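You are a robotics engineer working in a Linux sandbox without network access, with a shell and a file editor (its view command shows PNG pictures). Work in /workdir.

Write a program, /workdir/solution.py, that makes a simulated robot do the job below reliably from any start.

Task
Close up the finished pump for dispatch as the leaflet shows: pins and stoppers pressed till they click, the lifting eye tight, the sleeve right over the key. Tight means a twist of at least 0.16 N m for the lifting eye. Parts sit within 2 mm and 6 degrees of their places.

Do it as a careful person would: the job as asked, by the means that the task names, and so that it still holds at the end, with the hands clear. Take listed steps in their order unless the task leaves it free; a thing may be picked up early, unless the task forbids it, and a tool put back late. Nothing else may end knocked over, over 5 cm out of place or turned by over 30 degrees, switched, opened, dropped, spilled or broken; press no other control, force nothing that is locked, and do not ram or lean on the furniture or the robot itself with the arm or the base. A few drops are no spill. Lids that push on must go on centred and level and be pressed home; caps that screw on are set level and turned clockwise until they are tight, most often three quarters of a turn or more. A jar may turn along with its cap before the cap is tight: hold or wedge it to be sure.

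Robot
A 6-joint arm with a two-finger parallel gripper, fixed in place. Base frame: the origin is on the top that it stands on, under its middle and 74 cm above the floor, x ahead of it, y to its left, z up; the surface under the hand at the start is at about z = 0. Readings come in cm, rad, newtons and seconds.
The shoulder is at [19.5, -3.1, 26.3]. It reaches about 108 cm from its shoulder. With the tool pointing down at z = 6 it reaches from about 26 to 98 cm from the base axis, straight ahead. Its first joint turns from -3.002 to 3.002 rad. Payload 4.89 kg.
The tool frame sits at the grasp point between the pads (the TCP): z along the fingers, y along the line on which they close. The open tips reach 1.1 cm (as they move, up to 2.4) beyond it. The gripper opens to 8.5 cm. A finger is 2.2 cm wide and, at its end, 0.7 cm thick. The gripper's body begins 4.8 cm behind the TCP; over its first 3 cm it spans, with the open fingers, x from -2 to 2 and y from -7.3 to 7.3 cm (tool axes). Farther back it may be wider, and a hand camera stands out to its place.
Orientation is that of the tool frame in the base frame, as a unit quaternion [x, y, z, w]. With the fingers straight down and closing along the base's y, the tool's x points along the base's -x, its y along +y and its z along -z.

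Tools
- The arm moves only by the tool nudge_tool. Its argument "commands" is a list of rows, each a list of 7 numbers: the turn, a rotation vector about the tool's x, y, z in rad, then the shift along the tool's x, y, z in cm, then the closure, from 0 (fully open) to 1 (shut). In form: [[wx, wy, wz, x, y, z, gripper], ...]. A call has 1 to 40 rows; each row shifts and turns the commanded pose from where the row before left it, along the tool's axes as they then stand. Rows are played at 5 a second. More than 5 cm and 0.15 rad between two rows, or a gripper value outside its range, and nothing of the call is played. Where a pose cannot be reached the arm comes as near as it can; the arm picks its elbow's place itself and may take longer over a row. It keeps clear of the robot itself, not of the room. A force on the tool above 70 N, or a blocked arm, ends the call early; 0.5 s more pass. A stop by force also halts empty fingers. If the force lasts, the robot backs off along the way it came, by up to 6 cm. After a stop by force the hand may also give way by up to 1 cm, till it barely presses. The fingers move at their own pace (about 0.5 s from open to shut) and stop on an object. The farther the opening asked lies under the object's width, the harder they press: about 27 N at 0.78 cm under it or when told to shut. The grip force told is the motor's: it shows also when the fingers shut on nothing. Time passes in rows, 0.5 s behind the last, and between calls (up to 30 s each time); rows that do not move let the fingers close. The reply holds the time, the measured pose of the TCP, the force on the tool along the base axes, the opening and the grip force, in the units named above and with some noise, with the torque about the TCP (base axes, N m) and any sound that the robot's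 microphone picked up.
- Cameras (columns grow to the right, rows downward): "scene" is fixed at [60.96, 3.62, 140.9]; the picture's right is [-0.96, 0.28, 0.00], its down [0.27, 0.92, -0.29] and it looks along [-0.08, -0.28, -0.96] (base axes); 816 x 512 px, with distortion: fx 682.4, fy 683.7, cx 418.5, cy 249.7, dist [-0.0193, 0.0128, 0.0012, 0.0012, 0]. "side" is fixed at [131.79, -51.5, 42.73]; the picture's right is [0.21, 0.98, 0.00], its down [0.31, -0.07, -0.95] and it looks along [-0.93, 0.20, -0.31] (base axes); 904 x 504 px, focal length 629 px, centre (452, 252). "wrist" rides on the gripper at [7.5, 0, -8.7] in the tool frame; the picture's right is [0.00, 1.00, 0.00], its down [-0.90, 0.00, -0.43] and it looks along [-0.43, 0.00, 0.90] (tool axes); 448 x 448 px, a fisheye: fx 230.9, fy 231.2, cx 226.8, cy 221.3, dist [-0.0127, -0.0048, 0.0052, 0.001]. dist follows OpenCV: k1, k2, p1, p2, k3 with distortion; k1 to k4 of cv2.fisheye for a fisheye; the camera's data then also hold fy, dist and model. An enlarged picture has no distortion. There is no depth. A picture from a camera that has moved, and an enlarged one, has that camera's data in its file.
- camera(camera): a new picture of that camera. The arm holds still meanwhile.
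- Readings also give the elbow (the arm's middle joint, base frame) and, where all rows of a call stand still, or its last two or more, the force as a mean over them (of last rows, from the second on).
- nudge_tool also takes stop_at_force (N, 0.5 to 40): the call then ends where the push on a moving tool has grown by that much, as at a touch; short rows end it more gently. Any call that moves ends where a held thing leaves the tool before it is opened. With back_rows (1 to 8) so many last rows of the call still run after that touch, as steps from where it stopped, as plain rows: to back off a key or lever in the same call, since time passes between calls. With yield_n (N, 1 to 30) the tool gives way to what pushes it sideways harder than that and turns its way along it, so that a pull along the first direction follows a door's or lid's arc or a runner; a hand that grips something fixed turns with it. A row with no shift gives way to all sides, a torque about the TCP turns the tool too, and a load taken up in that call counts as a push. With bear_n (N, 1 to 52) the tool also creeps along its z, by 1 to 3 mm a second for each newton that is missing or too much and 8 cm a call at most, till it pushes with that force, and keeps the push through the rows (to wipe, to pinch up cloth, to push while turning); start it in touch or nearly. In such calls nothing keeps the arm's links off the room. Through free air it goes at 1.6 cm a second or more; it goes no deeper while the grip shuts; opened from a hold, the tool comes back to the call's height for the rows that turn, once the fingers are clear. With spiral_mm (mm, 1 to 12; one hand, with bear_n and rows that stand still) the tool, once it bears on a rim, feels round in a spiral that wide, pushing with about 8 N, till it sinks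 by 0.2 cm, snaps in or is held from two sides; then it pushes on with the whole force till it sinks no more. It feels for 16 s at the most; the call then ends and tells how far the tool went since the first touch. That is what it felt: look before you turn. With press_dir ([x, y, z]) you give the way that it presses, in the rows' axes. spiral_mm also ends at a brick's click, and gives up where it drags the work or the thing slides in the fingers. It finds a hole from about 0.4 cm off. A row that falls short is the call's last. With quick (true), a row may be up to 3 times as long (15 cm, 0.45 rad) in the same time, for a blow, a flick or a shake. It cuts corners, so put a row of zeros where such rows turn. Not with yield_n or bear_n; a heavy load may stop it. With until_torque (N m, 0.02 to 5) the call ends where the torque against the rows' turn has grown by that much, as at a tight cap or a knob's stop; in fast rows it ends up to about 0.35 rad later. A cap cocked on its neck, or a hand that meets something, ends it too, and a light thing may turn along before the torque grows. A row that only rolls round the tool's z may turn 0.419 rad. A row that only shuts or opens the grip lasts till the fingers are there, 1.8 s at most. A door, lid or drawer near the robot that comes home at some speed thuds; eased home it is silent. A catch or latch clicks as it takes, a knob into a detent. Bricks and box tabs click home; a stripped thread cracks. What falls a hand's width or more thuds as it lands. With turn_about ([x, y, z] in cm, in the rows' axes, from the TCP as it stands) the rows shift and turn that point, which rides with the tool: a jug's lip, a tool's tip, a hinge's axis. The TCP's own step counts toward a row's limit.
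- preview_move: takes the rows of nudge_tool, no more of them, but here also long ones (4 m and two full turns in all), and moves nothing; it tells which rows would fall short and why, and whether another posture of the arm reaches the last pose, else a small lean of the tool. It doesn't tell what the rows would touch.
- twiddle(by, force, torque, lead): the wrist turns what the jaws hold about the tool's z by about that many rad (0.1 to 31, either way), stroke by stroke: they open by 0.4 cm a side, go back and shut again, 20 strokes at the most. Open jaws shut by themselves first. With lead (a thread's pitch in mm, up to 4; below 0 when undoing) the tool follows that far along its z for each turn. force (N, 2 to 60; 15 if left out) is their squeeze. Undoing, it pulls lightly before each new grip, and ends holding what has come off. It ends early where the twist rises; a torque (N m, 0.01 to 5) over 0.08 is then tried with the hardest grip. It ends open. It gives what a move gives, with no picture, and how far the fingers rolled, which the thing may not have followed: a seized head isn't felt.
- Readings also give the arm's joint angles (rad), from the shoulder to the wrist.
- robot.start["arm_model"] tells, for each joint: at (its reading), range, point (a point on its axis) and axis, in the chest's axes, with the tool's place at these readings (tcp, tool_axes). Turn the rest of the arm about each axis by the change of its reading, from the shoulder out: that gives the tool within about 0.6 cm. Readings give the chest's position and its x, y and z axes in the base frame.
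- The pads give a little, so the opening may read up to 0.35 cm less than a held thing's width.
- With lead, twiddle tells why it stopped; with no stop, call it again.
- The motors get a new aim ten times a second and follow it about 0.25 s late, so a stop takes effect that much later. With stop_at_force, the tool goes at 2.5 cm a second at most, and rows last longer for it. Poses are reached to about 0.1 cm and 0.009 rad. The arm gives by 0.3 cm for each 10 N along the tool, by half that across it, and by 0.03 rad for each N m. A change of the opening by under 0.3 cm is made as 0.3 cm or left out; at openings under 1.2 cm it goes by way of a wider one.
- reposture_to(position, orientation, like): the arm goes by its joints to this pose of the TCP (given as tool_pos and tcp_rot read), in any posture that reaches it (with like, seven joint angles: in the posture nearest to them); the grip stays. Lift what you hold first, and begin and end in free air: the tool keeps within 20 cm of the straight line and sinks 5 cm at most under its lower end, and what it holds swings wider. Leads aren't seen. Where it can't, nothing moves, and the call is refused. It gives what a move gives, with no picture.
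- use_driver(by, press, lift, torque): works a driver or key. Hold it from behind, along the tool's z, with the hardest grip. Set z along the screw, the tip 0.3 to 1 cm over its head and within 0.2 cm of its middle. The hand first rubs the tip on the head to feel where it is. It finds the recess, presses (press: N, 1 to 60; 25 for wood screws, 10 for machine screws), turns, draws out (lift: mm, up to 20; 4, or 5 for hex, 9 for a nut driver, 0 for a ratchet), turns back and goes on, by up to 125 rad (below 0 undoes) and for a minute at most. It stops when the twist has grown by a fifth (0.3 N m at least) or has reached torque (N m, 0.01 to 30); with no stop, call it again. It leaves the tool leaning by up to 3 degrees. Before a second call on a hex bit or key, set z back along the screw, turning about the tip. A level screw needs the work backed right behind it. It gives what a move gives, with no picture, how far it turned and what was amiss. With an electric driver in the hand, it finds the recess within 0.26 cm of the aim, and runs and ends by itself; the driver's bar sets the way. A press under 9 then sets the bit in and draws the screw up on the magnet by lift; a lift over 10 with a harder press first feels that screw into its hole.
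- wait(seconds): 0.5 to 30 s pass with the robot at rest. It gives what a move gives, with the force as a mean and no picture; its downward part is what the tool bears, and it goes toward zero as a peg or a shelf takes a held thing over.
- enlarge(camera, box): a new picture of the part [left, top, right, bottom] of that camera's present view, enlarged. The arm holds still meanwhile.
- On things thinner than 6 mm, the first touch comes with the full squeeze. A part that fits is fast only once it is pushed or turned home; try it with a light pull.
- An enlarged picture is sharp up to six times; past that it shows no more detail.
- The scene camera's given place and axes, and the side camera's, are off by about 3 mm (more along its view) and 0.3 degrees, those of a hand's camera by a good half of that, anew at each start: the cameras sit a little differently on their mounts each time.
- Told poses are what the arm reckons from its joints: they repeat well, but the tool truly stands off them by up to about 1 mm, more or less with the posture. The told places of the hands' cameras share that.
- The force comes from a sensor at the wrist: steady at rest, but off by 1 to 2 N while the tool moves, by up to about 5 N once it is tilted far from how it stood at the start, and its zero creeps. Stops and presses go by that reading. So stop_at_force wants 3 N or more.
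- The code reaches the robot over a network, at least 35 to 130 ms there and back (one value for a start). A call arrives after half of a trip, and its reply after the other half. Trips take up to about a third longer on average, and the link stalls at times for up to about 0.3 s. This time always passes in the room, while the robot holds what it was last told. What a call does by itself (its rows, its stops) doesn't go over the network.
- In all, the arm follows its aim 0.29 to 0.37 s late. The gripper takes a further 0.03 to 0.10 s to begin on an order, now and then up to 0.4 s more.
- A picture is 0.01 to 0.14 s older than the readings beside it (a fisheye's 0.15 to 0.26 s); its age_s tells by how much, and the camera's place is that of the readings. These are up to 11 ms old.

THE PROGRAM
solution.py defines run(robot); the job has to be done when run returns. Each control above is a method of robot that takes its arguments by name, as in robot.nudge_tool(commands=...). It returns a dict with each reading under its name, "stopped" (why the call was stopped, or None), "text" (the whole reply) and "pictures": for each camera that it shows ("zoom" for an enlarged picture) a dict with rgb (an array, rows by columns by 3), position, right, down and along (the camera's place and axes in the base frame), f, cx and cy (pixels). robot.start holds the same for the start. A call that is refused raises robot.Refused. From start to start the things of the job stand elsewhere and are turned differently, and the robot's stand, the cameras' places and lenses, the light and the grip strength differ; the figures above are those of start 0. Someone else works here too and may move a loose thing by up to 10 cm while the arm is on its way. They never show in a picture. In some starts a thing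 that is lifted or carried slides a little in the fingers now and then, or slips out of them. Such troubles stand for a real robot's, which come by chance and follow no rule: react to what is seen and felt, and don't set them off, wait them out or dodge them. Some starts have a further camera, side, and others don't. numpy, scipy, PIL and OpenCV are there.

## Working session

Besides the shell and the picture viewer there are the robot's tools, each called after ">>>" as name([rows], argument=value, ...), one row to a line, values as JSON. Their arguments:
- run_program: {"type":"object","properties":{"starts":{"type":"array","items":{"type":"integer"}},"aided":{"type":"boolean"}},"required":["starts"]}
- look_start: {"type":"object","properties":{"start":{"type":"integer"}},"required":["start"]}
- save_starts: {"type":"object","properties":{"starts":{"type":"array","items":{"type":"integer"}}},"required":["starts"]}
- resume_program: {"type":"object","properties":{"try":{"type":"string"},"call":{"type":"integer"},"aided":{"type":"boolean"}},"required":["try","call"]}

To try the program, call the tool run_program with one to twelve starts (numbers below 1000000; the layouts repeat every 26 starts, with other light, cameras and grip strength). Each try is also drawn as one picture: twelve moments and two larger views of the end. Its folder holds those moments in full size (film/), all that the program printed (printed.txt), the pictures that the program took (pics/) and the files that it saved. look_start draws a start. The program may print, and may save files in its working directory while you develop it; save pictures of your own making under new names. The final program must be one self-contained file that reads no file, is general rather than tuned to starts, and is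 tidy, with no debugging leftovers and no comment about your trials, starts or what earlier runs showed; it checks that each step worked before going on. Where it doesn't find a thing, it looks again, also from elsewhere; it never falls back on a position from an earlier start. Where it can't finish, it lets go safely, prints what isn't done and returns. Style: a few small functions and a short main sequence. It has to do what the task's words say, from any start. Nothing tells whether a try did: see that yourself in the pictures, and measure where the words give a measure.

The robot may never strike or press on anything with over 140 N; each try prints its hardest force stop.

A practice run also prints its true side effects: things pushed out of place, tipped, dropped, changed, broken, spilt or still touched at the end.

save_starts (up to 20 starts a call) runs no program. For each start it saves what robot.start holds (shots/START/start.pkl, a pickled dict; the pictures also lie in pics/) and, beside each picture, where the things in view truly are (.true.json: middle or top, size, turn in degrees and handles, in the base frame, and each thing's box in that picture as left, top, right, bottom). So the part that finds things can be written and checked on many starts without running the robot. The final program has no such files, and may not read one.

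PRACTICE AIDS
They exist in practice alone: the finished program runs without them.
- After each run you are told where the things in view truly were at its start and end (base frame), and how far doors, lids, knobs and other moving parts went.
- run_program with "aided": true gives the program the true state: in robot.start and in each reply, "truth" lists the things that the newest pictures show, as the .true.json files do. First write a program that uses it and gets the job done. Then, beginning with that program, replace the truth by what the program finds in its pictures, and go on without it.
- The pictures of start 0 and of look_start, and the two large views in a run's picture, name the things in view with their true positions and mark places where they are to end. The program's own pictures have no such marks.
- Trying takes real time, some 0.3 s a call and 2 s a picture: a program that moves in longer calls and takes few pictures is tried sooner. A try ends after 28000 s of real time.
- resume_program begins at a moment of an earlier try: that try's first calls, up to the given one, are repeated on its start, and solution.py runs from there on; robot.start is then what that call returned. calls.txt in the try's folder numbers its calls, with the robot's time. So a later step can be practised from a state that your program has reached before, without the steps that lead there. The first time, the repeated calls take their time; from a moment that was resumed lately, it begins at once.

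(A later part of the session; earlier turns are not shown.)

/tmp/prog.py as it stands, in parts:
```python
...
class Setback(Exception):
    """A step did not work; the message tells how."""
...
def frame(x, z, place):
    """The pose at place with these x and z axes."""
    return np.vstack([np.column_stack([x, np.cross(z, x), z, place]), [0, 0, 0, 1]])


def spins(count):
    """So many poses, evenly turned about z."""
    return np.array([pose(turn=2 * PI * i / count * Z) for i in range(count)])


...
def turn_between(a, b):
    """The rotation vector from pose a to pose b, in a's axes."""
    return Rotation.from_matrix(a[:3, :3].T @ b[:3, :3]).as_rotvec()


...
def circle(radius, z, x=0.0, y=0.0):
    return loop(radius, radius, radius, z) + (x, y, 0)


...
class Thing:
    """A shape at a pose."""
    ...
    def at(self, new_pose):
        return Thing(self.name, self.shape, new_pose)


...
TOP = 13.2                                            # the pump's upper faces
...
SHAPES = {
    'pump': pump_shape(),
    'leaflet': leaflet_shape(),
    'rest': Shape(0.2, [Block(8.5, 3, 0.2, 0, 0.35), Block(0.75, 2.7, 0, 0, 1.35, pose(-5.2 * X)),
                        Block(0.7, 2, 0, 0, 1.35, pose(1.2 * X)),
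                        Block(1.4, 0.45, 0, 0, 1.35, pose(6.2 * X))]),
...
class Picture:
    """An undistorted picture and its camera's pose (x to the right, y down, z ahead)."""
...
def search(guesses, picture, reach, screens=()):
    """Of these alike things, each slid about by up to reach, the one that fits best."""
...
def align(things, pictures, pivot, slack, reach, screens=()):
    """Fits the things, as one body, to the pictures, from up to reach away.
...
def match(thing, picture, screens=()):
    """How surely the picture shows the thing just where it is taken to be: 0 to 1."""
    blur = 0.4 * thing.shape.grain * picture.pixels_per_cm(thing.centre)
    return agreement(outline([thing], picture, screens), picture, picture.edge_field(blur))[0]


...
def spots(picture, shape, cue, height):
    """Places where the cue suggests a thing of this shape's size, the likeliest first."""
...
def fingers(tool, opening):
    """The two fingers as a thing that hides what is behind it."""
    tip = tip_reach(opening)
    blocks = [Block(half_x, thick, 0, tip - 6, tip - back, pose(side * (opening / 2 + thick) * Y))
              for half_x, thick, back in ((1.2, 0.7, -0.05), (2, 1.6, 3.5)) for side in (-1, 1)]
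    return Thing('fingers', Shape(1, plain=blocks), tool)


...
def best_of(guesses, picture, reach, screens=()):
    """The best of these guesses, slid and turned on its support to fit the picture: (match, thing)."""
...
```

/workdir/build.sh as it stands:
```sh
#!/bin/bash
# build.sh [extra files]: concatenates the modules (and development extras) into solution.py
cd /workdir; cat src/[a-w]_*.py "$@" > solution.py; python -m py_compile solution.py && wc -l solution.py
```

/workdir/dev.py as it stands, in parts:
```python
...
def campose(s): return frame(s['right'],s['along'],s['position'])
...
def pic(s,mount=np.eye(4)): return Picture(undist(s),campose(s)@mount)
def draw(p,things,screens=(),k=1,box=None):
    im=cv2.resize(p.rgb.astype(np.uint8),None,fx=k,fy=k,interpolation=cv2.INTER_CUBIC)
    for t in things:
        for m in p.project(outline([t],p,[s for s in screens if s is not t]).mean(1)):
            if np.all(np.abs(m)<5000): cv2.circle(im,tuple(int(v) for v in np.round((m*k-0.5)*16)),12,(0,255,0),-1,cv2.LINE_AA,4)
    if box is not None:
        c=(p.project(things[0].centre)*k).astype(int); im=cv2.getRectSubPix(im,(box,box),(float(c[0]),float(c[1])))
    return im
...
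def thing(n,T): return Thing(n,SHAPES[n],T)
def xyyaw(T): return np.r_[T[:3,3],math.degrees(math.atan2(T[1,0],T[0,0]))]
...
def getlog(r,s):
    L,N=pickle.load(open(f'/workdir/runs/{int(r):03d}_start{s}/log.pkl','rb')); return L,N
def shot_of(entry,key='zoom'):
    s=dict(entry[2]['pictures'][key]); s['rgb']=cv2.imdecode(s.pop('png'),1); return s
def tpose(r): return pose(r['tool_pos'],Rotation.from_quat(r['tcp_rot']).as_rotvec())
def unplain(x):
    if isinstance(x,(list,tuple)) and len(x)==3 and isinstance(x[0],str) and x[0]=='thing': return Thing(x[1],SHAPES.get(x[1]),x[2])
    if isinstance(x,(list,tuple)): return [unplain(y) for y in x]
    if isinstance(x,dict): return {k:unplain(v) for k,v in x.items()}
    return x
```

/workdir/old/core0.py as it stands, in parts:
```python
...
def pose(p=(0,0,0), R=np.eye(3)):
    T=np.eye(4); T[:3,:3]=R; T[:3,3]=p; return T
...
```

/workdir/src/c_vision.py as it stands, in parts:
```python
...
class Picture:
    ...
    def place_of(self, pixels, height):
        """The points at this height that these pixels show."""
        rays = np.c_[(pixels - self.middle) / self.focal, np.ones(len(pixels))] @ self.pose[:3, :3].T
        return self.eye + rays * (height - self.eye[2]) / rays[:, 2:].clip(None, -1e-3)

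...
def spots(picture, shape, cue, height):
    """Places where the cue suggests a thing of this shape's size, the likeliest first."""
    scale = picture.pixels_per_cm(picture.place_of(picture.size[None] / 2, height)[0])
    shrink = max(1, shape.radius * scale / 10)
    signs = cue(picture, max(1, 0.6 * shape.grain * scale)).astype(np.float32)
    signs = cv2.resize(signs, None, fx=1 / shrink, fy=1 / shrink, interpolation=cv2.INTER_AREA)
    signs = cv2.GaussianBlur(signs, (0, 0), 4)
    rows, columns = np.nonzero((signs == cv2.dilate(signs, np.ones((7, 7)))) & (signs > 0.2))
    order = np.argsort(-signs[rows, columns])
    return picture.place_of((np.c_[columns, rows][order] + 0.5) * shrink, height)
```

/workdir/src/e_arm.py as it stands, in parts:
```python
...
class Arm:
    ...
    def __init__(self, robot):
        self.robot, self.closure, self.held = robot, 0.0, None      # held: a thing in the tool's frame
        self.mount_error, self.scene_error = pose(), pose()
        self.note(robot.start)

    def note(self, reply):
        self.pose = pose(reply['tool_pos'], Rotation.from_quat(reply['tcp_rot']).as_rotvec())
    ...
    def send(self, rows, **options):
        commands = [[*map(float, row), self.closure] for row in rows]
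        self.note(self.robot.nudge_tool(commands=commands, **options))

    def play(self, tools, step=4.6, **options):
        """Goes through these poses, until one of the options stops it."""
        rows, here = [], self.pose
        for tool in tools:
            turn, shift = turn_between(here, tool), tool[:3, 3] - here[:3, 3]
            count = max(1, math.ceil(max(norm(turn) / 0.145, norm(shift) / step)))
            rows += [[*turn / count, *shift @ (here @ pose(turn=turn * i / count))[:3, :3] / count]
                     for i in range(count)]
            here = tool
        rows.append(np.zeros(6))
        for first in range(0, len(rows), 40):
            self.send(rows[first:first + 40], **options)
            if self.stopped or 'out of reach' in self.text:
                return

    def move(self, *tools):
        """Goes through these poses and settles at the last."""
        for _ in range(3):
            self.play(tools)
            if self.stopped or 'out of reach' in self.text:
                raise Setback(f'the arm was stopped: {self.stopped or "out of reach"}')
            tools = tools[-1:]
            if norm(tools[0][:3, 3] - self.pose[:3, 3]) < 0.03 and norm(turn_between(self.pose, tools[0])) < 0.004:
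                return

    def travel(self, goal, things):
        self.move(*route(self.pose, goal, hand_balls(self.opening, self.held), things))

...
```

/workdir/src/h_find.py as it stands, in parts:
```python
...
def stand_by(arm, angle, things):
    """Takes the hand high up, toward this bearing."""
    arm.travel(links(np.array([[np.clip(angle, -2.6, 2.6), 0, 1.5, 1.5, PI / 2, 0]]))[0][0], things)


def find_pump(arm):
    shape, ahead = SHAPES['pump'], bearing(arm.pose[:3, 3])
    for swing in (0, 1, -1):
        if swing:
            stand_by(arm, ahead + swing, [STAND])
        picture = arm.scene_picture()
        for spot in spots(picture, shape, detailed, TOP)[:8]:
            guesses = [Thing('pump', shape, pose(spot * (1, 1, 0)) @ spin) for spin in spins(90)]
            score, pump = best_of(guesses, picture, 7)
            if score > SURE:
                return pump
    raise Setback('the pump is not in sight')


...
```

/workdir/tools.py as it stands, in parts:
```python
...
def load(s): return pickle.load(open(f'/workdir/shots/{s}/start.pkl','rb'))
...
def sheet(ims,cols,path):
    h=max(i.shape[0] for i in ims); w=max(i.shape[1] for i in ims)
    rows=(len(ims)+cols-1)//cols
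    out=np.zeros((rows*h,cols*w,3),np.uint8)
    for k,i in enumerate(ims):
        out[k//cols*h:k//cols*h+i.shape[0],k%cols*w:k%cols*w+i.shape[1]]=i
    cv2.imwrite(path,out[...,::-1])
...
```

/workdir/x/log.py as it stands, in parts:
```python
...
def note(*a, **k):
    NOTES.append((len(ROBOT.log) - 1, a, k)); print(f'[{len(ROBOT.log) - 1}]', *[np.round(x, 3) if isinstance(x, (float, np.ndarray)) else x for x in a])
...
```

View /workdir/v/a.png

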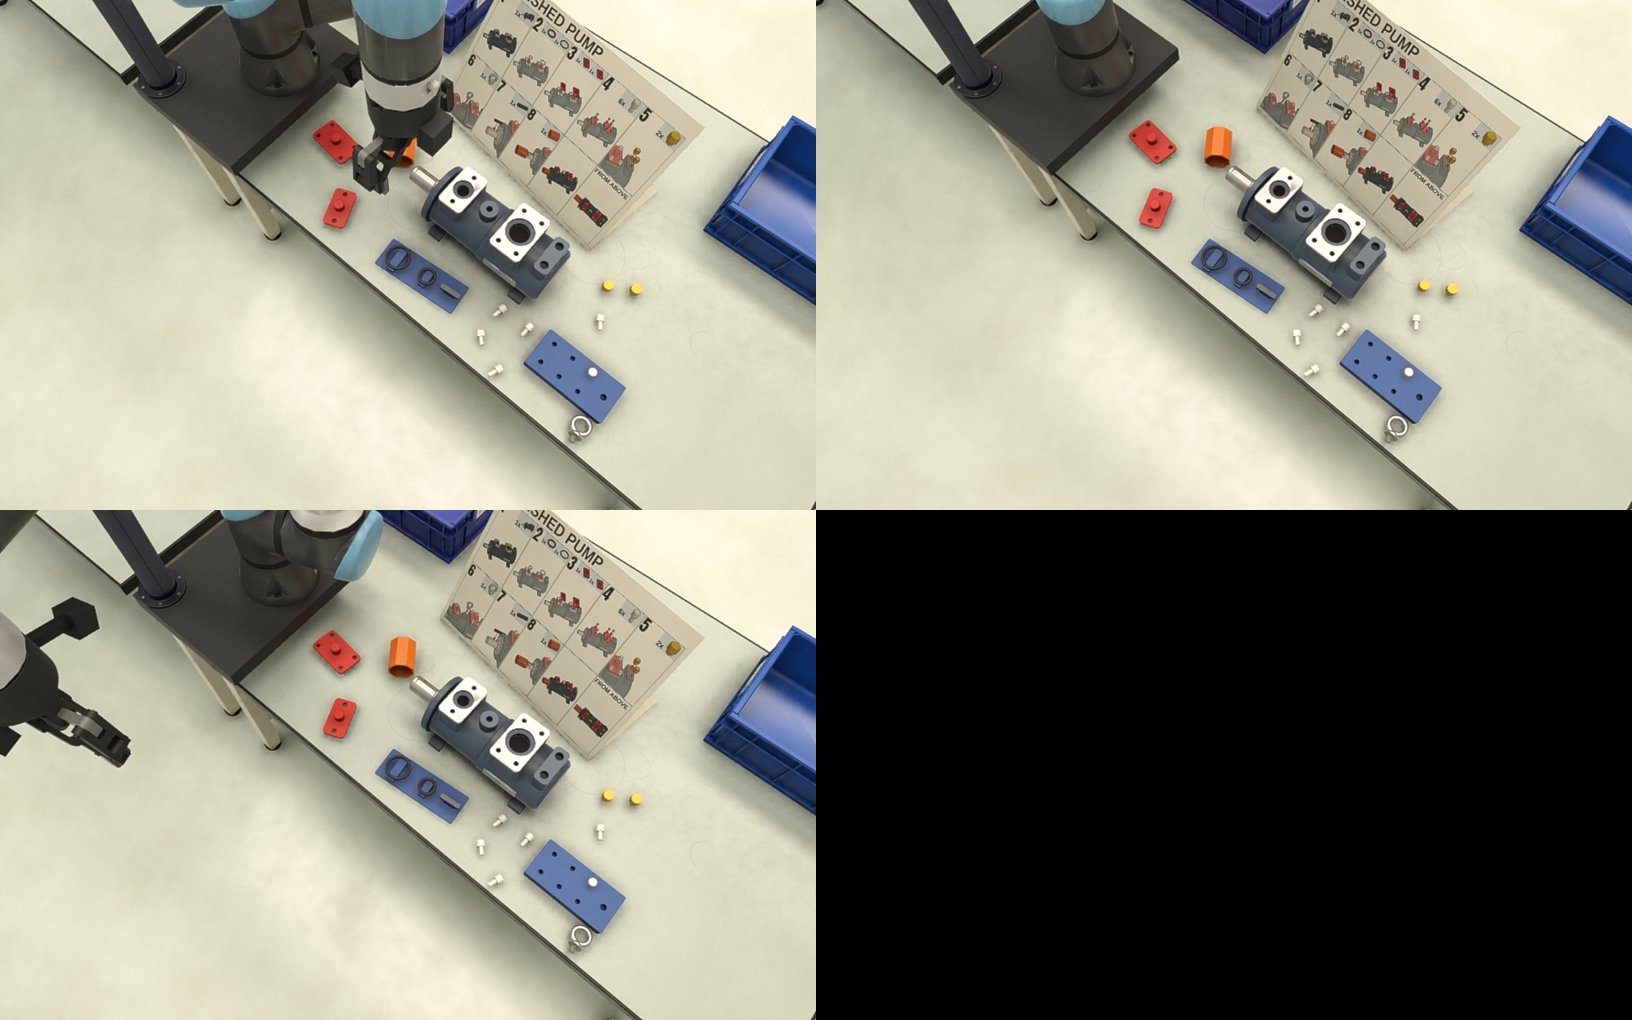

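```bash
cd /workdir; export OPENBLAS_NUM_THREADS=1; cat > q.py <<'E'
from dev import *
L,N=getlog(11,0)
print(L[10][2]['text'][-420:])
# commanded vs measured
for s in (0,10):
  L,N=getlog(11,s); C=tpose(L[0][2])
  for i,(n,kw,r) in enumerate(L):
    if n=='nudge_tool':
        for row in kw['commands']: C=C@pose(row[3:6],row[:3])
        M=tpose(r); print(i,len(kw['commands']),(M[:3,3]-C[:3,3]),turn_between(C,M))
L,N=getlog(11,10)
p=pic(shot_of(L[5])); sh=SHAPES['pump']
S=spots(p,sh,detailed,TOP); print(S[:10])
for sp in S[:5]:
    sc,t=best_of([Thing('pump', sh, pose(sp * (1, 1, 0)) @ spin) for spin in spins(90)],p,7); print(sc,xyyaw(t.pose))
print(best_of([thing('pump',pose((55,.5,0)))],p,3))
E
python q.py; cat old/core0.py | head -70
```

```text
er_width: 8.52
gripper_force: 0.0
joint angles: [-2.0, 0.003, 0.0, 1.503, 1.503, 1.569, -0.002]
elbow: [6.62, -0.4, 68.8]
out of reach, approached as far as the arm can: row 31 (row 31: the arm would meet the robot's body; short by 4.1 cm and 0.087 rad)
joints allow a turn about the tool's z of: [2.967, -2.967]
chest position: [-0.01, 0.01, 26.28]
chest axes: [[1.0, -0.0001, 0.0], [0.0001, 1.0, 0.0], [0.0, 0.0, 1.0]]
2 29 [ 0.043  0.026 -0.103] [0.006 0.001 0.002]
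3 2 [ 0.107  0.022 -0.096] [ 0.003 -0.003  0.003]
4 2 [ 0.07  -0.011 -0.089] [0.002 0.002 0.005]
10 33 [ 8.01  -1.949 -0.083] [-0.002  0.001 -0.166]
2 18 [ 0.074  0.07  -0.113] [-0.001  0.004  0.002]
3 2 [ 0.069  0.019 -0.095] [ 0.004 -0.     0.002]
4 2 [ 0.004  0.039 -0.108] [ 0.001 -0.004  0.002]
6 27 [ 0.01  -0.068  0.032] [ 0.002 -0.002 -0.003]
7 2 [-0.023 -0.08   0.09 ] [-0.003  0.002  0.   ]
8 2 [ 0.044 -0.031  0.017] [0.003 0.003 0.003]
[[47.093 28.156 13.2  ]
 [ 0.761  4.301 13.2  ]
 [91.439 43.223 13.2  ]
 [85.913 27.976 13.2  ]]
0.1423708931608205 [  47.067   35.109   -0.    -101.194]
0.12133041563308813 [  4.986   0.666   0.    -50.344]
0.23273373444212211 [95.634 45.607 -0.    -7.302]
0.24995471724516072 [ 92.307  30.119   0.    -68.669]
(np.float64(0.8765023938988513), Thing(name='pump', shape=<dev.Shape object at 0x7efdd702eba0>, pose=array([[ 1.   , -0.003,  0.   , 54.951],
       [ 0.003,  1.   ,  0.   ,  0.498],
       [ 0.   ,  0.   ,  1.   , -0.   ],
       [ 0.   ,  0.   ,  0.   ,  1.   ]])))
import math, pickle
import numpy as np, cv2
from scipy.spatial.transform import Rotation

def turn(v): return Rotation.from_rotvec(v).as_matrix()
def pose(p=(0,0,0), R=np.eye(3)):
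    T=np.eye(4); T[:3,:3]=R; T[:3,3]=p; return T
def down(yaw=0., tilt=0.):
    """tool x towards azimuth yaw; tilt>0 points the fingers that way"""
    x=np.array([math.cos(yaw),math.sin(yaw),0]); z=np.array([0,0,-1.])
    return np.column_stack([x,np.cross(z,x),z])@turn([0,tilt,0])
class H:
    def __init__(s,robot):
        s.r=robot; s.cl=0.; s.log=[]; s.take(robot.start); s.C=s.T.copy()
    def take(s,r):
        s.last=r
        if 'tool_pos' in r:
            s.T=pose(r['tool_pos'],Rotation.from_quat(r['tcp_rot']).as_matrix()); s.w=r['gripper_width']
        return r
    def rows(s,goals,step=4.5,ang=0.14):
        out=[]; A=s.C
        for B in goals:
            rv=Rotation.from_matrix(A[:3,:3].T@B[:3,:3]).as_rotvec(); d=B[:3,3]-A[:3,3]
            n=max(1,math.ceil(max(np.linalg.norm(d)/step,np.linalg.norm(rv)/ang)))
            for i in range(n):
                R=A[:3,:3]@turn(rv*i/n); out.append([*(rv/n),*(R.T@d/n),s.cl])
            A=B
        return [[float(v) for v in r] for r in out]
    def go(s,*goals,step=4.5,hold=0,say=False,**kw):
        rows=s.rows(goals,step)+[[0,0,0,0,0,0,s.cl]]*hold
        for i in range(0,len(rows),40):
            r=s.take(s.r.nudge_tool(commands=rows[i:i+40],**kw))
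            if r['stopped']: break
        s.C=s.T.copy() if r['stopped'] or 'out of reach' in r['text'] or 'bear_n' in kw else goals[-1].copy()
        return r
    def settle(s,G):
        s.go(G,hold=1)
        if np.linalg.norm(s.T[:3,3]-G[:3,3])>0.03: s.C=s.T.copy(); s.go(G,hold=1)
    def brief(s):
        return ' | '.join(l for l in s.last['text'].split('\n') if not l.startswith(('chest','elbow')))
    def grip(s,w,n=1):
        s.cl=float(np.clip(1-w/8.5,0,1)); return s.take(s.r.nudge_tool(commands=[[0,0,0,0,0,0,s.cl]]*n))
    def keep(s,p,tag):
        p=dict(p); p['T']=s.T.copy(); p['tag']=tag; p['w']=s.w; s.log.append(p); return p
    def shot(s,cam,tag=''):
        return s.keep(s.r.camera(camera=cam)['pictures'][cam],tag)
    def zoom(s,cam,box,tag=''):
        return s.keep(s.r.enlarge(camera=cam,box=[float(b) for b in box])['pictures']['zoom'],tag)
    def save(s): pickle.dump(s.log,open('log.pkl','wb'))
CAM=np.array([7.5,0,-8.7]); ALONG=np.array([-0.43,0,0.9028])
def view(target,dist,yaw,tilt=0.):
    R=down(yaw,tilt); return pose(np.array(target)-R@(CAM+ALONG*dist),R)
def box(z): h=224/z; return [226.8-h,221.3-h,226.8+h,221.3+h]
def proj(p,P):
    d=np.asarray(P,float)-p['position']; z=d@p['along']; x=d@p['right']/z; y=d@p['down']/z
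    if p.get('model')=='fisheye':
        r=np.hypot(x,y)+1e-9; s=np.arctan(r)/r; x,y=x*s,y*s
    return np.stack([p['cx']+p['f']*x,p['cy']+p['f']*y],-1)
def at(h,cam,P,z,tag=''):
    p=dict(h.r.start['pictures'][cam])
    if cam=='wrist':
        R=h.T[:3,:3]; p.update(position=h.T[:3,3]+R@CAM,along=R@ALONG,right=R[:,1],down=R@[-.9028,0,-.43])
    u,v=proj(p,P); H_,W_=p['rgb'].shape[:2]
    u=np.clip(u,W_/2/z,W_-W_/2/z); v=np.clip(v,H_/2/z,H_-H_/2/z)
    return h.zoom(cam,[u-W_/2/z,v-H_/2/z,u+W_/2/z,v+H_/2/z],tag)
def tip(w): return 1.1+5.71*(math.sqrt(1-(w/11.42-0.1028)**2)-0.7668)
def up(T,d): T=T.copy(); T[2,3]+=d; return T
def say(h,tag):
    r=h.last; extra=[l for l in r['text'].split('\n') if not l.startswith(('t:','tool_pos','tcp_rot','ft_force','mean force','torque','gripper_','joint','elbow','chest','stops so'))]
    print(tag,r['tool_pos'],'F',r.get('mean force',r['ft_force']),'M',r['torque'],'w',r['gripper_width'],r['gripper_force'],extra)
```

```bash
cd /workdir; export OPENBLAS_NUM_THREADS=1; python - <<'E'
p='src/c_vision.py'; s=open(p).read()
a=s.index("    signs = cv2.GaussianBlur(signs, (0, 0), 4)")
s=s[:a]+"""    signs, pixels = cv2.GaussianBlur(signs, (0, 0), 4), []
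    while signs.max() > 0.2:
        pixels.append(cv2.minMaxLoc(signs)[3])
        cv2.circle(signs, pixels[-1], 8, 0, -1)
    return picture.place_of((np.reshape(pixels, (-1, 2)) + 0.5) * shrink, height)
"""
open(p,'w').write(s)

p='src/e_arm.py'; s=open(p).read()
s=s.replace("""        self.note(robot.start)
""","""        self.note(robot.start)
        self.aim = self.pose                                        # the commanded pose
""")
a=s.index("    def play("); b=s.index("    def travel(")
s=s[:a]+'''    def play(self, tools, step=4.6, **options):
        """Goes through these poses; returns whether it got through them all."""
        rows, here = [], frame(self.aim[:3, 0], self.aim[:3, 2], self.pose[:3, 3])
        for tool in tools:
            turn, shift = turn_between(here, tool), tool[:3, 3] - here[:3, 3]
            count = max(1, math.ceil(max(norm(turn) / 0.145, norm(shift) / step)))
            rows += [[*turn / count, *shift @ (here @ pose(turn=turn * i / count))[:3, :3] / count]
                     for i in range(count)]
            self.aim = here = tool
        for first in range(0, len(rows), 39):
            self.send([*rows[first:first + 39], np.zeros(6)], **options)
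            if self.stopped or 'out of reach' in self.text:
                self.aim = self.pose
                return False
        return True

    def move(self, *tools):
        if not self.play(tools):
            raise Setback(f'the arm was stopped: {self.stopped or "out of reach"}')

    def settle(self, tool):
        """Goes to this pose, and corrects once if it is missed."""
        self.move(tool)
        if norm(tool[:3, 3] - self.pose[:3, 3]) > 0.04:
            self.move(tool)

'''+s[b:]
open(p,'w').write(s)
p='src/h_find.py'; s=open(p).read()
s=s.replace("np.clip(angle, -2.6, 2.6)","np.clip(angle, -1.8, 1.8)").replace("[:8]:","[:25]:").replace("picture, 7)","picture, 9)")
open(p,'w').write(s)
E
cat > q.py <<'E'
from dev import *
sh=SHAPES['pump']
for s in range(26):
    p=pic(load(s)['pictures']['scene']); S=spots(p,sh,detailed,TOP); t0=time.time(); R=[]
    for sp in S[:25]:
        sc,t=best_of([Thing('pump', sh, pose(sp * (1, 1, 0)) @ spin) for spin in spins(90)],p,9); R.append(sc)
        if sc>.5: break
    print(s,len(S),len(R),np.round(R[-1],2),np.round(max(R[:-1]+[0]),2),round(time.time()-t0,1),end=' | ')
E
python q.py; ./build.sh x/e1.py x/log.py
```

```text
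0 41 6 0.82 0.27 4.6 | 1 37 5 0.79 0.16 3.8 | 2 33 3 0.74 0.17 2.5 | 3 53 4 0.83 0.11 3.1 | 4 29 5 0.84 0.17 3.6 | 5 36 4 0.89 0.17 2.7 | 6 45 7 0.88 0.19 5.0 | 7 35 4 0.9 0.16 3.0 | 8 52 3 0.76 0.16 2.3 | 9 36 5 0.73 0.18 3.7 | 10 26 6 0.88 0.24 4.3 | 11 30 5 0.77 0.17 3.8 | 12 39 4 0.75 0.21 2.8 | 13 32 5 0.77 0.16 3.5 | 14 43 3 0.85 0.17 2.1 | 15 86 6 0.86 0.25 4.6 | 16 43 4 0.85 0.22 3.1 | 17 31 3 0.83 0.18 2.5 | 18 35 4 0.75 0.21 2.9 | 19 43 5 0.81 0.17 3.4 | 20 50 2 0.75 0.17 1.4 | 21 39 4 0.76 0.16 2.8 | 22 53 7 0.86 0.24 4.8 | 23 50 3 0.77 0.2 2.2 | 24 44 5 0.85 0.15 3.6 | 25 34 4 0.76 0.1 3.1 | 1029 solution.py
```

>>> run_program(starts=[0,1,4,11,15,22,24])

```text
start 0: the program ran to its end; ended at 66 s after 28 calls; force stops 0; side effects: none; picture: runs/012_start0/film.png
truly, at the start (base frame, cm): large port seal middle [59.2, -38.2, 1.7], turned 134.0 degrees; large port cover middle [59.0, -59.5, 1.5], turned -29.0 degrees; small port seal middle [54.8, -33.6, 1.7], turned 134.0 degrees; small port cover middle [70.4, -52.3, 1.5], turned -124.0 degrees; shaft key middle [51.4, -30.0, 1.9], turned 134.0 degrees; shaft sleeve middle [69.7, -63.5, 2.5], turned 92.0 degrees; push pin middle [33.2, -15.5, 1.9], turned 120.0 degrees; push pin middle [44.4, -22.5, 0.7], turned 177.0 degrees; push pin middle [29.3, -9.0, 1.9], turned 120.0 degrees; push pin middle [30.3, -25.6, 0.7], turned -105.0 degrees; push pin middle [24.1, -24.1, 0.7], turned -118.0 degrees; push pin middle [25.9, -11.0, 1.9], turned 120.0 degrees; dust stopper middle [20.9, -42.5, 1.1], turned 18.0 degrees; dust stopper middle [28.0, -29.0, 1.1], turned -142.0 degrees; lifting eye middle [21.8, -1.8, 0.9], turned 16.0 degrees; leaflet middle [23.4, -65.5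, 13.3], turned 139.0 degrees
truly, at the end (base frame, cm): large port seal middle [59.2, -38.2, 1.7], turned 134.0 degrees; large port cover middle [59.0, -59.5, 1.5], turned -29.0 degrees; small port seal middle [54.8, -33.6, 1.7], turned 134.0 degrees; small port cover middle [70.4, -52.3, 1.5], turned -124.0 degrees; shaft key middle [51.4, -30.0, 1.9], turned 134.0 degrees; shaft sleeve middle [69.7, -63.5, 2.5], turned 92.0 degrees; push pin middle [33.2, -15.5, 1.9], turned 120.0 degrees; push pin middle [44.4, -22.5, 0.7], turned 177.0 degrees; push pin middle [29.3, -9.0, 1.9], turned 120.0 degrees; push pin middle [30.3, -25.6, 0.7], turned -105.0 degrees; push pin middle [24.1, -24.1, 0.7], turned -118.0 degrees; push pin middle [25.9, -11.0, 1.9], turned 120.0 degrees; dust stopper middle [20.9, -42.5, 1.1], turned 18.0 degrees; dust stopper middle [28.0, -29.0, 1.1], turned -142.0 degrees; lifting eye middle [21.8, -1.8, 0.9], turned 16.0 degrees; finished pump middle [42.1, -42.8, 6.6], turned 135.0 degrees
[1] pump [ 42.289 -42.938   0.001]
[3] whole 1.3
[4] tile 1.3
[5] tile 1.3
[6] tile 1.3
[7] tile 1.3
[9] whole -1.3
[10] tile -1.3
[11] tile -1.3
[12] tile -1.3
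[13] tile -1.3
[15] cal 0.176 [ 0.041  0.047 -0.049] [ 0.001  0.002 -0.002]
[17] cal 0.181 [ 0.042  0.071 -0.019] [-0.  0. -0.]
[19] cal 0.197 [-0.035 -0.014  0.001] [ 0.001 -0.002 -0.   ]
[21] cal 0.903 [ 0.027 -0.034  0.073] [-0.003 -0.001 -0.   ]
[23] cal 1.125 [-0.002  0.023 -0.05 ] [-0.004  0.001 -0.001]
[25] cal 1.461 [-0.041  0.008  0.021] [ 0.     0.    -0.002]
[28] cal 1.779 [ 0.043 -0.042  0.021] [-0.003 -0.    -0.003]
calls 29 cpu 6

start 1: the program ran to its end; ended at 53 s after 27 calls; force stops 0; side effects: none; picture: runs/012_start1/film.png
truly, at the start (base frame, cm): large port seal middle [54.6, -9.0, 1.7], turned -1.0 degrees; large port cover middle [26.0, -1.3, 1.5], turned -57.0 degrees; small port seal middle [61.0, -9.1, 1.7], turned -1.0 degrees; small port cover middle [44.3, -8.6, 1.5], turned -110.0 degrees; shaft key middle [66.0, -9.2, 1.9], turned -1.0 degrees; shaft sleeve middle [24.3, 16.3, 2.5], turned 79.0 degrees; push pin middle [72.7, -7.7, 0.7], turned 28.0 degrees; push pin middle [76.1, -10.3, 0.7], turned 172.0 degrees; push pin middle [85.3, -9.4, 0.7], turned 105.0 degrees; push pin middle [75.1, 3.3, 0.7], turned -36.0 degrees; push pin middle [72.3, -3.0, 0.7], turned 122.0 degrees; push pin middle [85.4, -2.5, 1.9], turned 0.0 degrees; dust stopper middle [78.9, 8.0, 1.1], turned -51.0 degrees; dust stopper middle [79.2, 14.7, 1.1], turned -8.0 degrees; lifting eye middle [91.0, 4.3, 0.9], turned -157.0 degrees
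truly, at the end (base frame, cm): large port seal middle [54.6, -9.0, 1.7], turned -1.0 degrees; large port cover middle [26.0, -1.3, 1.5], turned -57.0 degrees; small port seal middle [61.0, -9.1, 1.7], turned -1.0 degrees; small port cover middle [44.3, -8.6, 1.5], turned -110.0 degrees; shaft key middle [66.0, -9.2, 1.9], turned -1.0 degrees; shaft sleeve middle [24.3, 16.3, 2.5], turned 79.0 degrees; push pin middle [72.7, -7.7, 0.7], turned 28.0 degrees; push pin middle [76.1, -10.3, 0.7], turned 172.0 degrees; push pin middle [85.3, -9.4, 0.7], turned 105.0 degrees; push pin middle [75.1, 3.3, 0.7], turned -36.0 degrees; push pin middle [72.3, -3.0, 0.7], turned 122.0 degrees; push pin middle [85.4, -2.5, 1.9], turned 0.0 degrees; dust stopper middle [78.9, 8.0, 1.1], turned -51.0 degrees; dust stopper middle [79.2, 14.7, 1.1], turned -8.0 degrees; lifting eye middle [91.0, 4.3, 0.9], turned -157.0 degrees; finished pump middle [55.0, 5.5, 6.6], turned 0.0 degrees
[1] pump [55.656  5.901 -0.003]
[3] whole 1.3
[4] tile 1.3
[5] tile 1.3
[6] tile 1.3
[7] tile 1.3
[9] whole -1.3
[10] tile -1.3
[11] tile -1.3
[12] tile -1.3
[13] tile -1.3
[15] cal 0.176 [-0.038  0.022  0.017] [ 0.006 -0.002  0.   ]
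[17] cal 0.192 [0.121 0.016 0.017] [-0.001 -0.001 -0.   ]
[19] cal 0.213 [ 0.046 -0.112  0.017] [ 0.003 -0.003 -0.   ]
[21] cal 0.846 [-0.019  0.024 -0.042] [-0.003  0.003  0.002]
[23] cal 0.86 [-0.018 -0.04  -0.067] [ 0.001 -0.002  0.001]
[25] cal 1.019 [0.053 0.004 0.007] [-0.001 -0.004  0.002]
[27] cal 1.978 [0.03  0.039 0.017] [-0.001  0.002  0.002]
calls 28 cpu 5

start 4: the program ran to its end; ended at 62 s after 28 calls; force stops 0; side effects: none; picture: runs/012_start4/film.png
truly, at the start (base frame, cm): large port seal middle [58.8, -41.0, 1.7], turned 124.0 degrees; large port cover middle [66.4, -50.0, 1.5], turned -157.0 degrees; small port seal middle [55.2, -35.7, 1.7], turned 124.0 degrees; small port cover middle [59.6, -67.6, 1.5], turned 47.0 degrees; shaft key middle [52.4, -31.6, 1.9], turned 124.0 degrees; shaft sleeve middle [69.9, -64.8, 2.5], turned -17.0 degrees; push pin middle [28.7, -28.8, 0.7], turned 87.0 degrees; push pin middle [31.7, -15.5, 1.9], turned 135.0 degrees; push pin middle [25.2, -7.1, 0.7], turned 139.0 degrees; push pin middle [31.6, -21.0, 1.9], turned 135.0 degrees; push pin middle [31.7, -26.2, 0.7], turned 42.0 degrees; push pin middle [19.3, -19.8, 0.7], turned 150.0 degrees; dust stopper middle [20.9, -24.0, 1.1], turned -19.0 degrees; dust stopper middle [18.9, -28.2, 1.1], turned -97.0 degrees; lifting eye middle [18.0, -9.7, 0.9], turned -167.0 degrees; leaflet middle [23.2, -60.8, 13.3], turned 132.0 degrees
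truly, at the end (base frame, cm): large port seal middle [58.8, -41.0, 1.7], turned 124.0 degrees; large port cover middle [66.4, -50.0, 1.5], turned -157.0 degrees; small port seal middle [55.2, -35.7, 1.7], turned 124.0 degrees; small port cover middle [59.6, -67.6, 1.5], turned 47.0 degrees; shaft key middle [52.4, -31.6, 1.9], turned 124.0 degrees; shaft sleeve middle [69.9, -64.8, 2.5], turned -17.0 degrees; push pin middle [28.7, -28.8, 0.7], turned 87.0 degrees; push pin middle [31.7, -15.5, 1.9], turned 135.0 degrees; push pin middle [25.2, -7.1, 0.7], turned 139.0 degrees; push pin middle [31.6, -21.0, 1.9], turned 135.0 degrees; push pin middle [31.7, -26.2, 0.7], turned 42.0 degrees; push pin middle [19.3, -19.8, 0.7], turned 150.0 degrees; dust stopper middle [20.9, -24.0, 1.1], turned -19.0 degrees; dust stopper middle [18.9, -28.2, 1.1], turned -97.0 degrees; lifting eye middle [18.0, -9.7, 0.9], turned -167.0 degrees; finished pump middle [42.1, -42.8, 6.6], turned 135.0 degrees
[1] pump [ 41.757 -42.919  -0.002]
[3] whole 1.3
[4] tile 1.3
[5] tile 1.3
[6] tile 1.3
[7] tile 1.3
[9] whole -1.3
[10] tile -1.3
[11] tile -1.3
[12] tile -1.3
[13] tile -1.3
[15] cal 0.176 [ 0.046  0.039 -0.042] [-0.001 -0.002  0.   ]
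[17] cal 0.181 [-0.014  0.046  0.038] [-0.004 -0.008 -0.002]
[19] cal 0.198 [ 0.027  0.068 -0.002] [ 0.002  0.001 -0.004]
[21] cal 0.902 [0.066 0.035 0.002] [-0.003  0.002 -0.003]
[23] cal 1.134 [ 0.036  0.    -0.01 ] [ 0.     0.003 -0.002]
[25] cal 1.458 [ 0.089 -0.01  -0.042] [-0.002  0.001  0.   ]
[28] cal 1.785 [ 0.057  0.051 -0.002] [-0.     0.006 -0.   ]
calls 29 cpu 5

start 11: the program ran to its end; ended at 61 s after 27 calls; force stops 0; side effects: none; picture: runs/012_start11/film.png
truly, at the start (base frame, cm): large port seal middle [47.6, -46.0, 1.7], turned 127.0 degrees; large port cover middle [63.3, -75.7, 1.5], turned 158.0 degrees; small port seal middle [43.7, -40.9, 1.7], turned 127.0 degrees; small port cover middle [61.0, -57.5, 1.5], turned 90.0 degrees; shaft key middle [40.7, -36.9, 1.9], turned 127.0 degrees; shaft sleeve middle [50.8, -63.7, 2.5], turned 59.0 degrees; push pin middle [36.2, -33.3, 0.7], turned -62.0 degrees; push pin middle [34.3, -26.6, 0.7], turned 83.0 degrees; push pin middle [17.8, -11.5, 0.7], turned 148.0 degrees; push pin middle [24.5, -28.1, 1.9], turned 135.0 degrees; push pin middle [9.2, -34.2, 0.7], turned 134.0 degrees; push pin middle [16.1, -28.7, 0.7], turned 56.0 degrees; dust stopper middle [17.5, -35.0, 1.1], turned -22.0 degrees; dust stopper middle [7.8, -39.7, 1.1], turned 88.0 degrees; lifting eye middle [24.3, -14.3, 0.9], turned -6.0 degrees; finished pump middle [35.0, -49.9, 6.6], turned 135.0 degrees
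truly, at the end (base frame, cm): large port seal middle [47.6, -46.0, 1.7], turned 127.0 degrees; large port cover middle [63.3, -75.7, 1.5], turned 158.0 degrees; small port seal middle [43.7, -40.9, 1.7], turned 127.0 degrees; small port cover middle [61.0, -57.5, 1.5], turned 90.0 degrees; shaft key middle [40.7, -36.9, 1.9], turned 127.0 degrees; shaft sleeve middle [50.8, -63.7, 2.5], turned 59.0 degrees; push pin middle [36.2, -33.3, 0.7], turned -62.0 degrees; push pin middle [34.3, -26.6, 0.7], turned 83.0 degrees; push pin middle [17.8, -11.5, 0.7], turned 148.0 degrees; push pin middle [24.5, -28.1, 1.9], turned 135.0 degrees; push pin middle [9.2, -34.2, 0.7], turned 134.0 degrees; push pin middle [16.1, -28.7, 0.7], turned 56.0 degrees; dust stopper middle [17.5, -35.0, 1.1], turned -22.0 degrees; dust stopper middle [7.8, -39.7, 1.1], turned 88.0 degrees; lifting eye middle [24.3, -14.3, 0.9], turned -6.0 degrees; finished pump middle [35.0, -49.9, 6.6], turned 135.0 degrees
[1] pump [ 35.477 -49.716   0.   ]
[3] whole 1.3
[4] tile 1.3
[5] tile 1.3
[6] tile 1.3
[7] tile 1.3
[9] whole -1.3
[10] tile -1.3
[11] tile -1.3
[12] tile -1.3
[13] tile -1.3
[15] cal 0.175 [-0.056  0.039  0.03 ] [-0.001  0.001 -0.   ]
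[17] cal 0.184 [0.059 0.031 0.   ] [ 0.002 -0.001  0.002]
[19] cal 0.196 [ 0.019 -0.041 -0.01 ] [-0.003  0.005 -0.002]
[21] cal 0.823 [ 0.07   0.02  -0.012] [-0.007 -0.001  0.001]
[23] cal 0.927 [ 0.083  0.031 -0.039] [-0.001  0.004 -0.   ]
[25] cal 1.294 [0.07  0.029 0.07 ] [ 0.004  0.001 -0.   ]
[27] cal 1.952 [-0.014 -0.012 -0.05 ] [ 0.001 -0.002  0.002]
calls 28 cpu 5

start 15: the program ran to its end; ended at 56 s after 28 calls; force stops 0; side effects: none; picture: runs/012_start15/film.png
truly, at the start (base frame, cm): large port seal middle [61.1, -22.6, 1.7], turned -11.0 degrees; large port cover middle [29.5, -24.1, 1.5], turned -143.0 degrees; small port seal middle [67.4, -23.9, 1.7], turned -11.0 degrees; small port cover middle [35.5, 1.1, 1.5], turned 31.0 degrees; shaft key middle [72.3, -24.8, 1.9], turned -11.0 degrees; shaft sleeve middle [24.9, -7.3, 2.5], turned 165.0 degrees; push pin middle [84.1, -26.8, 0.7], turned -31.0 degrees; push pin middle [90.1, -24.3, 0.7], turned 79.0 degrees; push pin middle [93.4, -28.4, 0.7], turned -82.0 degrees; push pin middle [78.3, -15.5, 0.7], turned 170.0 degrees; push pin middle [85.6, -11.8, 0.7], turned 155.0 degrees; push pin middle [98.8, -12.3, 0.7], turned 16.0 degrees; dust stopper middle [84.0, -4.5, 1.1], turned 45.0 degrees; dust stopper middle [88.7, -2.3, 1.1], turned -1.0 degrees; lifting eye middle [100.1, -27.8, 0.9], turned 66.0 degrees; finished pump middle [60.0, -9.5, 6.6], turned 0.0 degrees
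truly, at the end (base frame, cm): large port seal middle [61.1, -22.6, 1.7], turned -11.0 degrees; large port cover middle [29.5, -24.1, 1.5], turned -143.0 degrees; small port seal middle [67.4, -23.9, 1.7], turned -11.0 degrees; small port cover middle [35.5, 1.1, 1.5], turned 31.0 degrees; shaft key middle [72.3, -24.8, 1.9], turned -11.0 degrees; shaft sleeve middle [24.9, -7.3, 2.5], turned 165.0 degrees; push pin middle [84.1, -26.8, 0.7], turned -31.0 degrees; push pin middle [90.1, -24.3, 0.7], turned 79.0 degrees; push pin middle [93.4, -28.4, 0.7], turned -82.0 degrees; push pin middle [78.3, -15.5, 0.7], turned 170.0 degrees; push pin middle [85.6, -11.8, 0.7], turned 155.0 degrees; push pin middle [98.8, -12.3, 0.7], turned 16.0 degrees; dust stopper middle [84.0, -4.5, 1.1], turned 45.0 degrees; dust stopper middle [88.7, -2.3, 1.1], turned -1.0 degrees; lifting eye middle [100.1, -27.8, 0.9], turned 66.0 degrees; finished pump middle [60.0, -9.5, 6.6], turned 0.0 degrees
[1] pump [59.815 -8.921 -0.001]
[3] whole 1.3
[4] tile 1.3
[5] tile 1.3
[6] tile 1.3
[7] tile 1.3
[9] whole -1.3
[10] tile -1.3
[11] tile -1.3
[12] tile -1.3
[13] tile -1.3
[15] cal 0.175 [-0.098 -0.12   0.139] [0.002 0.001 0.003]
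[17] cal 0.185 [-0.021 -0.045 -0.001] [-0.003 -0.     0.003]
[19] cal 0.189 [-0.076  0.041  0.069] [ 0.005 -0.009 -0.   ]
[21] cal 0.83 [ 0.073 -0.095 -0.103] [-0.003 -0.001  0.006]
[23] cal 0.848 [-0.021 -0.03   0.086] [-0.001  0.008  0.002]
[25] cal 1.445 [ 0.047 -0.001 -0.041] [-0.004  0.     0.004]
[28] cal 1.799 [-0.055 -0.098  0.029] [ 0.    -0.004 -0.002]
calls 29 cpu 4

start 22: the program ran to its end; ended at 61 s after 28 calls; force stops 0; side effects: none; picture: runs/012_start22/film.png
truly, at the start (base frame, cm): large port seal middle [59.2, -23.3, 1.7], turned 4.0 degrees; large port cover middle [30.2, -11.6, 1.5], turned -85.0 degrees; small port seal middle [65.6, -22.9, 1.7], turned 4.0 degrees; small port cover middle [34.6, -23.1, 1.5], turned -149.0 degrees; shaft key middle [70.6, -22.5, 1.9], turned 4.0 degrees; shaft sleeve middle [35.9, 0.3, 2.5], turned 96.0 degrees; push pin middle [89.4, -25.6, 0.7], turned -140.0 degrees; push pin middle [86.6, -21.5, 1.9], turned 0.0 degrees; push pin middle [96.7, -24.1, 0.7], turned -44.0 degrees; push pin middle [82.8, -17.5, 1.9], turned 0.0 degrees; push pin middle [86.6, -17.5, 1.9], turned 0.0 degrees; push pin middle [91.4, -9.9, 0.7], turned 28.0 degrees; dust stopper middle [74.5, 7.3, 1.1], turned 177.0 degrees; dust stopper middle [81.8, -12.5, 1.1], turned -71.0 degrees; lifting eye middle [103.4, -17.9, 0.9], turned -178.0 degrees; finished pump middle [60.0, -9.5, 6.6], turned 0.0 degrees
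truly, at the end (base frame, cm): large port seal middle [59.2, -23.3, 1.7], turned 4.0 degrees; large port cover middle [30.2, -11.6, 1.5], turned -85.0 degrees; small port seal middle [65.6, -22.9, 1.7], turned 4.0 degrees; small port cover middle [34.6, -23.1, 1.5], turned -149.0 degrees; shaft key middle [70.6, -22.5, 1.9], turned 4.0 degrees; shaft sleeve middle [35.9, 0.3, 2.5], turned 96.0 degrees; push pin middle [89.4, -25.6, 0.7], turned -140.0 degrees; push pin middle [86.6, -21.5, 1.9], turned 0.0 degrees; push pin middle [96.7, -24.1, 0.7], turned -44.0 degrees; push pin middle [82.8, -17.5, 1.9], turned 0.0 degrees; push pin middle [86.6, -17.5, 1.9], turned 0.0 degrees; push pin middle [91.4, -9.9, 0.7], turned 28.0 degrees; dust stopper middle [74.5, 7.3, 1.1], turned 177.0 degrees; dust stopper middle [81.8, -12.5, 1.1], turned -71.0 degrees; lifting eye middle [103.4, -17.9, 0.9], turned -178.0 degrees; finished pump middle [60.0, -9.5, 6.6], turned 0.0 degrees
[1] pump [60.334 -9.872 -0.002]
[3] whole 1.3
[4] tile 1.3
[5] tile 1.3
[6] tile 1.3
[7] tile 1.3
[9] whole -1.3
[10] tile -1.3
[11] tile -1.3
[12] tile -1.3
[13] tile -1.3
[15] cal 0.175 [ 0.233  0.076 -0.032] [-0.001  0.002 -0.008]
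[17] cal 0.184 [0.127 0.014 0.018] [-0.001 -0.004 -0.003]
[19] cal 0.189 [ 0.031 -0.122 -0.032] [ 0.002 -0.001 -0.   ]
[21] cal 0.829 [-0.062  0.096 -0.018] [-0.001 -0.001 -0.002]
[23] cal 0.847 [0.034 0.06  0.009] [ 0.    -0.002 -0.001]
[25] cal 1.448 [0.026 0.031 0.028] [-0.002  0.001 -0.002]
[28] cal 1.787 [-0.034 -0.043 -0.062] [-0.002 -0.002 -0.   ]
calls 29 cpu 7

start 24: the program ran to its end; ended at 52 s after 27 calls; force stops 0; side effects: none; picture: runs/012_start24/film.png
truly, at the start (base frame, cm): large port seal middle [37.4, 24.8, 1.7], turned 45.0 degrees; large port cover middle [13.0, 18.5, 1.5], turned 30.0 degrees; small port seal middle [42.0, 29.3, 1.7], turned 45.0 degrees; small port cover middle [15.1, 41.4, 1.5], turned 140.0 degrees; shaft key middle [45.5, 32.8, 1.9], turned 45.0 degrees; shaft sleeve middle [6.5, 28.9, 2.5], turned 166.0 degrees; push pin middle [51.3, 42.2, 0.7], turned -53.0 degrees; push pin middle [48.3, 59.1, 0.7], turned -131.0 degrees; push pin middle [65.0, 49.0, 0.7], turned -39.0 degrees; push pin middle [49.4, 53.4, 0.7], turned -93.0 degrees; push pin middle [56.8, 65.6, 0.7], turned 162.0 degrees; push pin middle [54.3, 61.9, 0.7], turned -144.0 degrees; dust stopper middle [45.5, 65.2, 1.1], turned -135.0 degrees; dust stopper middle [49.0, 71.7, 1.1], turned -141.0 degrees; lifting eye middle [67.3, 64.5, 0.9], turned 130.0 degrees; leaflet middle [5.5, 57.5, 13.3], turned 51.0 degrees
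truly, at the end (base frame, cm): large port seal middle [37.4, 24.8, 1.7], turned 45.0 degrees; large port cover middle [13.0, 18.5, 1.5], turned 30.0 degrees; small port seal middle [42.0, 29.3, 1.7], turned 45.0 degrees; small port cover middle [15.1, 41.4, 1.5], turned 140.0 degrees; shaft key middle [45.5, 32.8, 1.9], turned 45.0 degrees; shaft sleeve middle [6.5, 28.9, 2.5], turned 166.0 degrees; push pin middle [51.3, 42.2, 0.7], turned -53.0 degrees; push pin middle [48.3, 59.1, 0.7], turned -131.0 degrees; push pin middle [65.0, 49.0, 0.7], turned -39.0 degrees; push pin middle [49.4, 53.4, 0.7], turned -93.0 degrees; push pin middle [56.8, 65.6, 0.7], turned 162.0 degrees; push pin middle [54.3, 61.9, 0.7], turned -144.0 degrees; dust stopper middle [45.5, 65.2, 1.1], turned -135.0 degrees; dust stopper middle [49.0, 71.7, 1.1], turned -141.0 degrees; lifting eye middle [67.3, 64.5, 0.9], turned 130.0 degrees; finished pump middle [31.5, 39.2, 6.6], turned 45.0 degrees
[1] pump [31.39  39.381  0.   ]
[3] whole 1.3
[4] tile 1.3
[5] tile 1.3
[6] tile 1.3
[7] tile 1.3
[9] whole -1.3
[10] tile -1.3
[11] tile -1.3
[12] tile -1.3
[13] tile -1.3
[15] cal 0.176 [-0.168  0.032 -0.03 ] [ 0.004 -0.001  0.002]
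[17] cal 0.202 [-0.005  0.028  0.01 ] [-0.     0.     0.005]
[19] cal 0.192 [ 0.068  0.007 -0.03 ] [-0.001 -0.001 -0.001]
[21] cal 0.84 [-0.048 -0.003  0.037] [-0.002 -0.001 -0.   ]
[23] cal 0.878 [ 0.063  0.003 -0.005] [ 0.003 -0.002  0.005]
[25] cal 1.438 [-0.05  -0.025 -0.05 ] [ 0.004 -0.002  0.004]
[27] cal 1.998 [-0.067  0.031  0.01 ] [-0.002 -0.001 -0.004]
calls 28 cpu 5
```

```bash
cd /workdir; export OPENBLAS_NUM_THREADS=1; cat > q.py <<'E'
from dev import *
TRUE={0:(42.1,-42.8),1:(55,5.5),4:(42.1,-42.8),11:(35,-49.9),15:(60,-9.5),22:(60,-9.5),24:(31.5,39.2)}
out={}; ims=[]
for s in TRUE:
    L,N=getlog(12,s); N=unplain(N); pump=N[0][2]['pump']; P=[]
    for i,a,k in N:
        if a[0]=='cal': sh=shot_of(L[i]); P.append(Picture(sh,campose(sh),[fingers(k['tool'],8.5)]))
    p0=pump.pose.copy(); t0=time.time()
    pump=search([pump.at(pump.pose@pose(turn=a*Z)) for a in (-.02,0,.02)],P[0],2.5)
    M=pose()
    for reach in (0.7,0.15):
        PP=[Picture({'f':p.focal,'cx':p.middle[0],'cy':p.middle[1],'rgb':p.rgb},p.pose@M,p.screens) for p in P]
        m,mo=align([pump],PP,pump.pose@pose(TOP*Z),[.5,.5,.05,.001,.001,.02,.2,.2,.2,.005,.005,.005],reach); pump=pump.at(m@pump.pose); M=M@mo
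    PP=[Picture({'f':p.focal,'cx':p.middle[0],'cy':p.middle[1],'rgb':p.rgb},p.pose@M,p.screens) for p in P]
    print(s,'pump',xyyaw(pump.pose),TRUE[s],'tilt',pump.pose[:2,2],'mount',M[:3,3],turn_between(pose(),M),round(time.time()-t0,1))
    R=[]
    for p in PP:
        piv=pump.pose@pose(TOP*Z); m,_=align([pump],[p],piv,[.1,.1,.1,.002,.002,.005],.15); R.append((inv(piv)@m@piv)[:3,3])
    print('   match',np.array([match(pump,p) for p in PP]).round(2),'res sd',np.std(R,0),'max',np.abs(R).max(0))
    out[s]=(pump.pose,M,pump.pose@inv(p0))
    if s in(0,15): ims+=[draw(p,[pump]) for p in PP[:4]]
pickle.dump(out,open('cal12.pkl','wb')); sheet(ims,4,'v/a.png')
E
python q.py
```

```text
0 pump [ 42.046 -42.738  -0.018 135.18 ] (42.1, -42.8) tilt [0.001 0.001] mount [ 0.001 -0.128  0.279] [-0.002 -0.003  0.002] 0.6
   match [0.91 0.61 0.44 0.42 0.72 0.48 0.57] res sd [0.004 0.008 0.016] max [0.008 0.014 0.03 ]
1 pump [55.153  5.47  -0.048  0.008] (55, 5.5) tilt [ 0.    -0.001] mount [ 0.06  -0.02   0.071] [ 0.003 -0.003 -0.003] 0.6
   match [0.85 0.45 0.67 0.55 0.34 0.64 0.58] res sd [0.008 0.014 0.017] max [0.016 0.022 0.041]
4 pump [ 42.04  -42.826  -0.053 135.098] (42.1, -42.8) tilt [0.001 0.002] mount [-0.046 -0.098  0.011] [-0.008  0.004  0.   ] 0.6
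   match [0.9  0.62 0.43 0.43 0.73 0.49 0.57] res sd [0.007 0.01  0.016] max [0.016 0.019 0.043]
11 pump [ 35.063 -49.758  -0.055 135.005] (35, -49.9) tilt [-0.    -0.001] mount [-0.094  0.005  0.101] [-0.002 -0.005 -0.   ] 0.5
   match [0.9  0.43 0.46 0.48 0.4  0.5  0.41] res sd [0.02  0.016 0.044] max [0.052 0.042 0.082]
15 pump [60.049 -9.513 -0.041  0.031] (60, -9.5) tilt [ 0.001 -0.001] mount [ 0.031 -0.126  0.007] [-0.004 -0.006 -0.005] 0.6
   match [0.83 0.42 0.71 0.47 0.37 0.5  0.42] res sd [0.007 0.01  0.017] max [0.012 0.017 0.034]
22 pump [59.98  -9.483  0.034  0.014] (60, -9.5) tilt [ 0.001 -0.002] mount [ 0.057 -0.131 -0.066] [-0.002 -0.003  0.   ] 0.6
   match [0.81 0.46 0.72 0.53 0.37 0.58 0.41] res sd [0.012 0.013 0.021] max [0.031 0.022 0.053]
24 pump [31.615 39.184 -0.015 44.915] (31.5, 39.2) tilt [-0.001 -0.001] mount [ 0.071  0.044 -0.429] [ 0.    -0.003  0.001] 0.5
   match [0.79 0.44 0.7  0.56 0.38 0.64 0.44] res sd [0.018 0.038 0.024] max [0.035 0.079 0.05 ]
```

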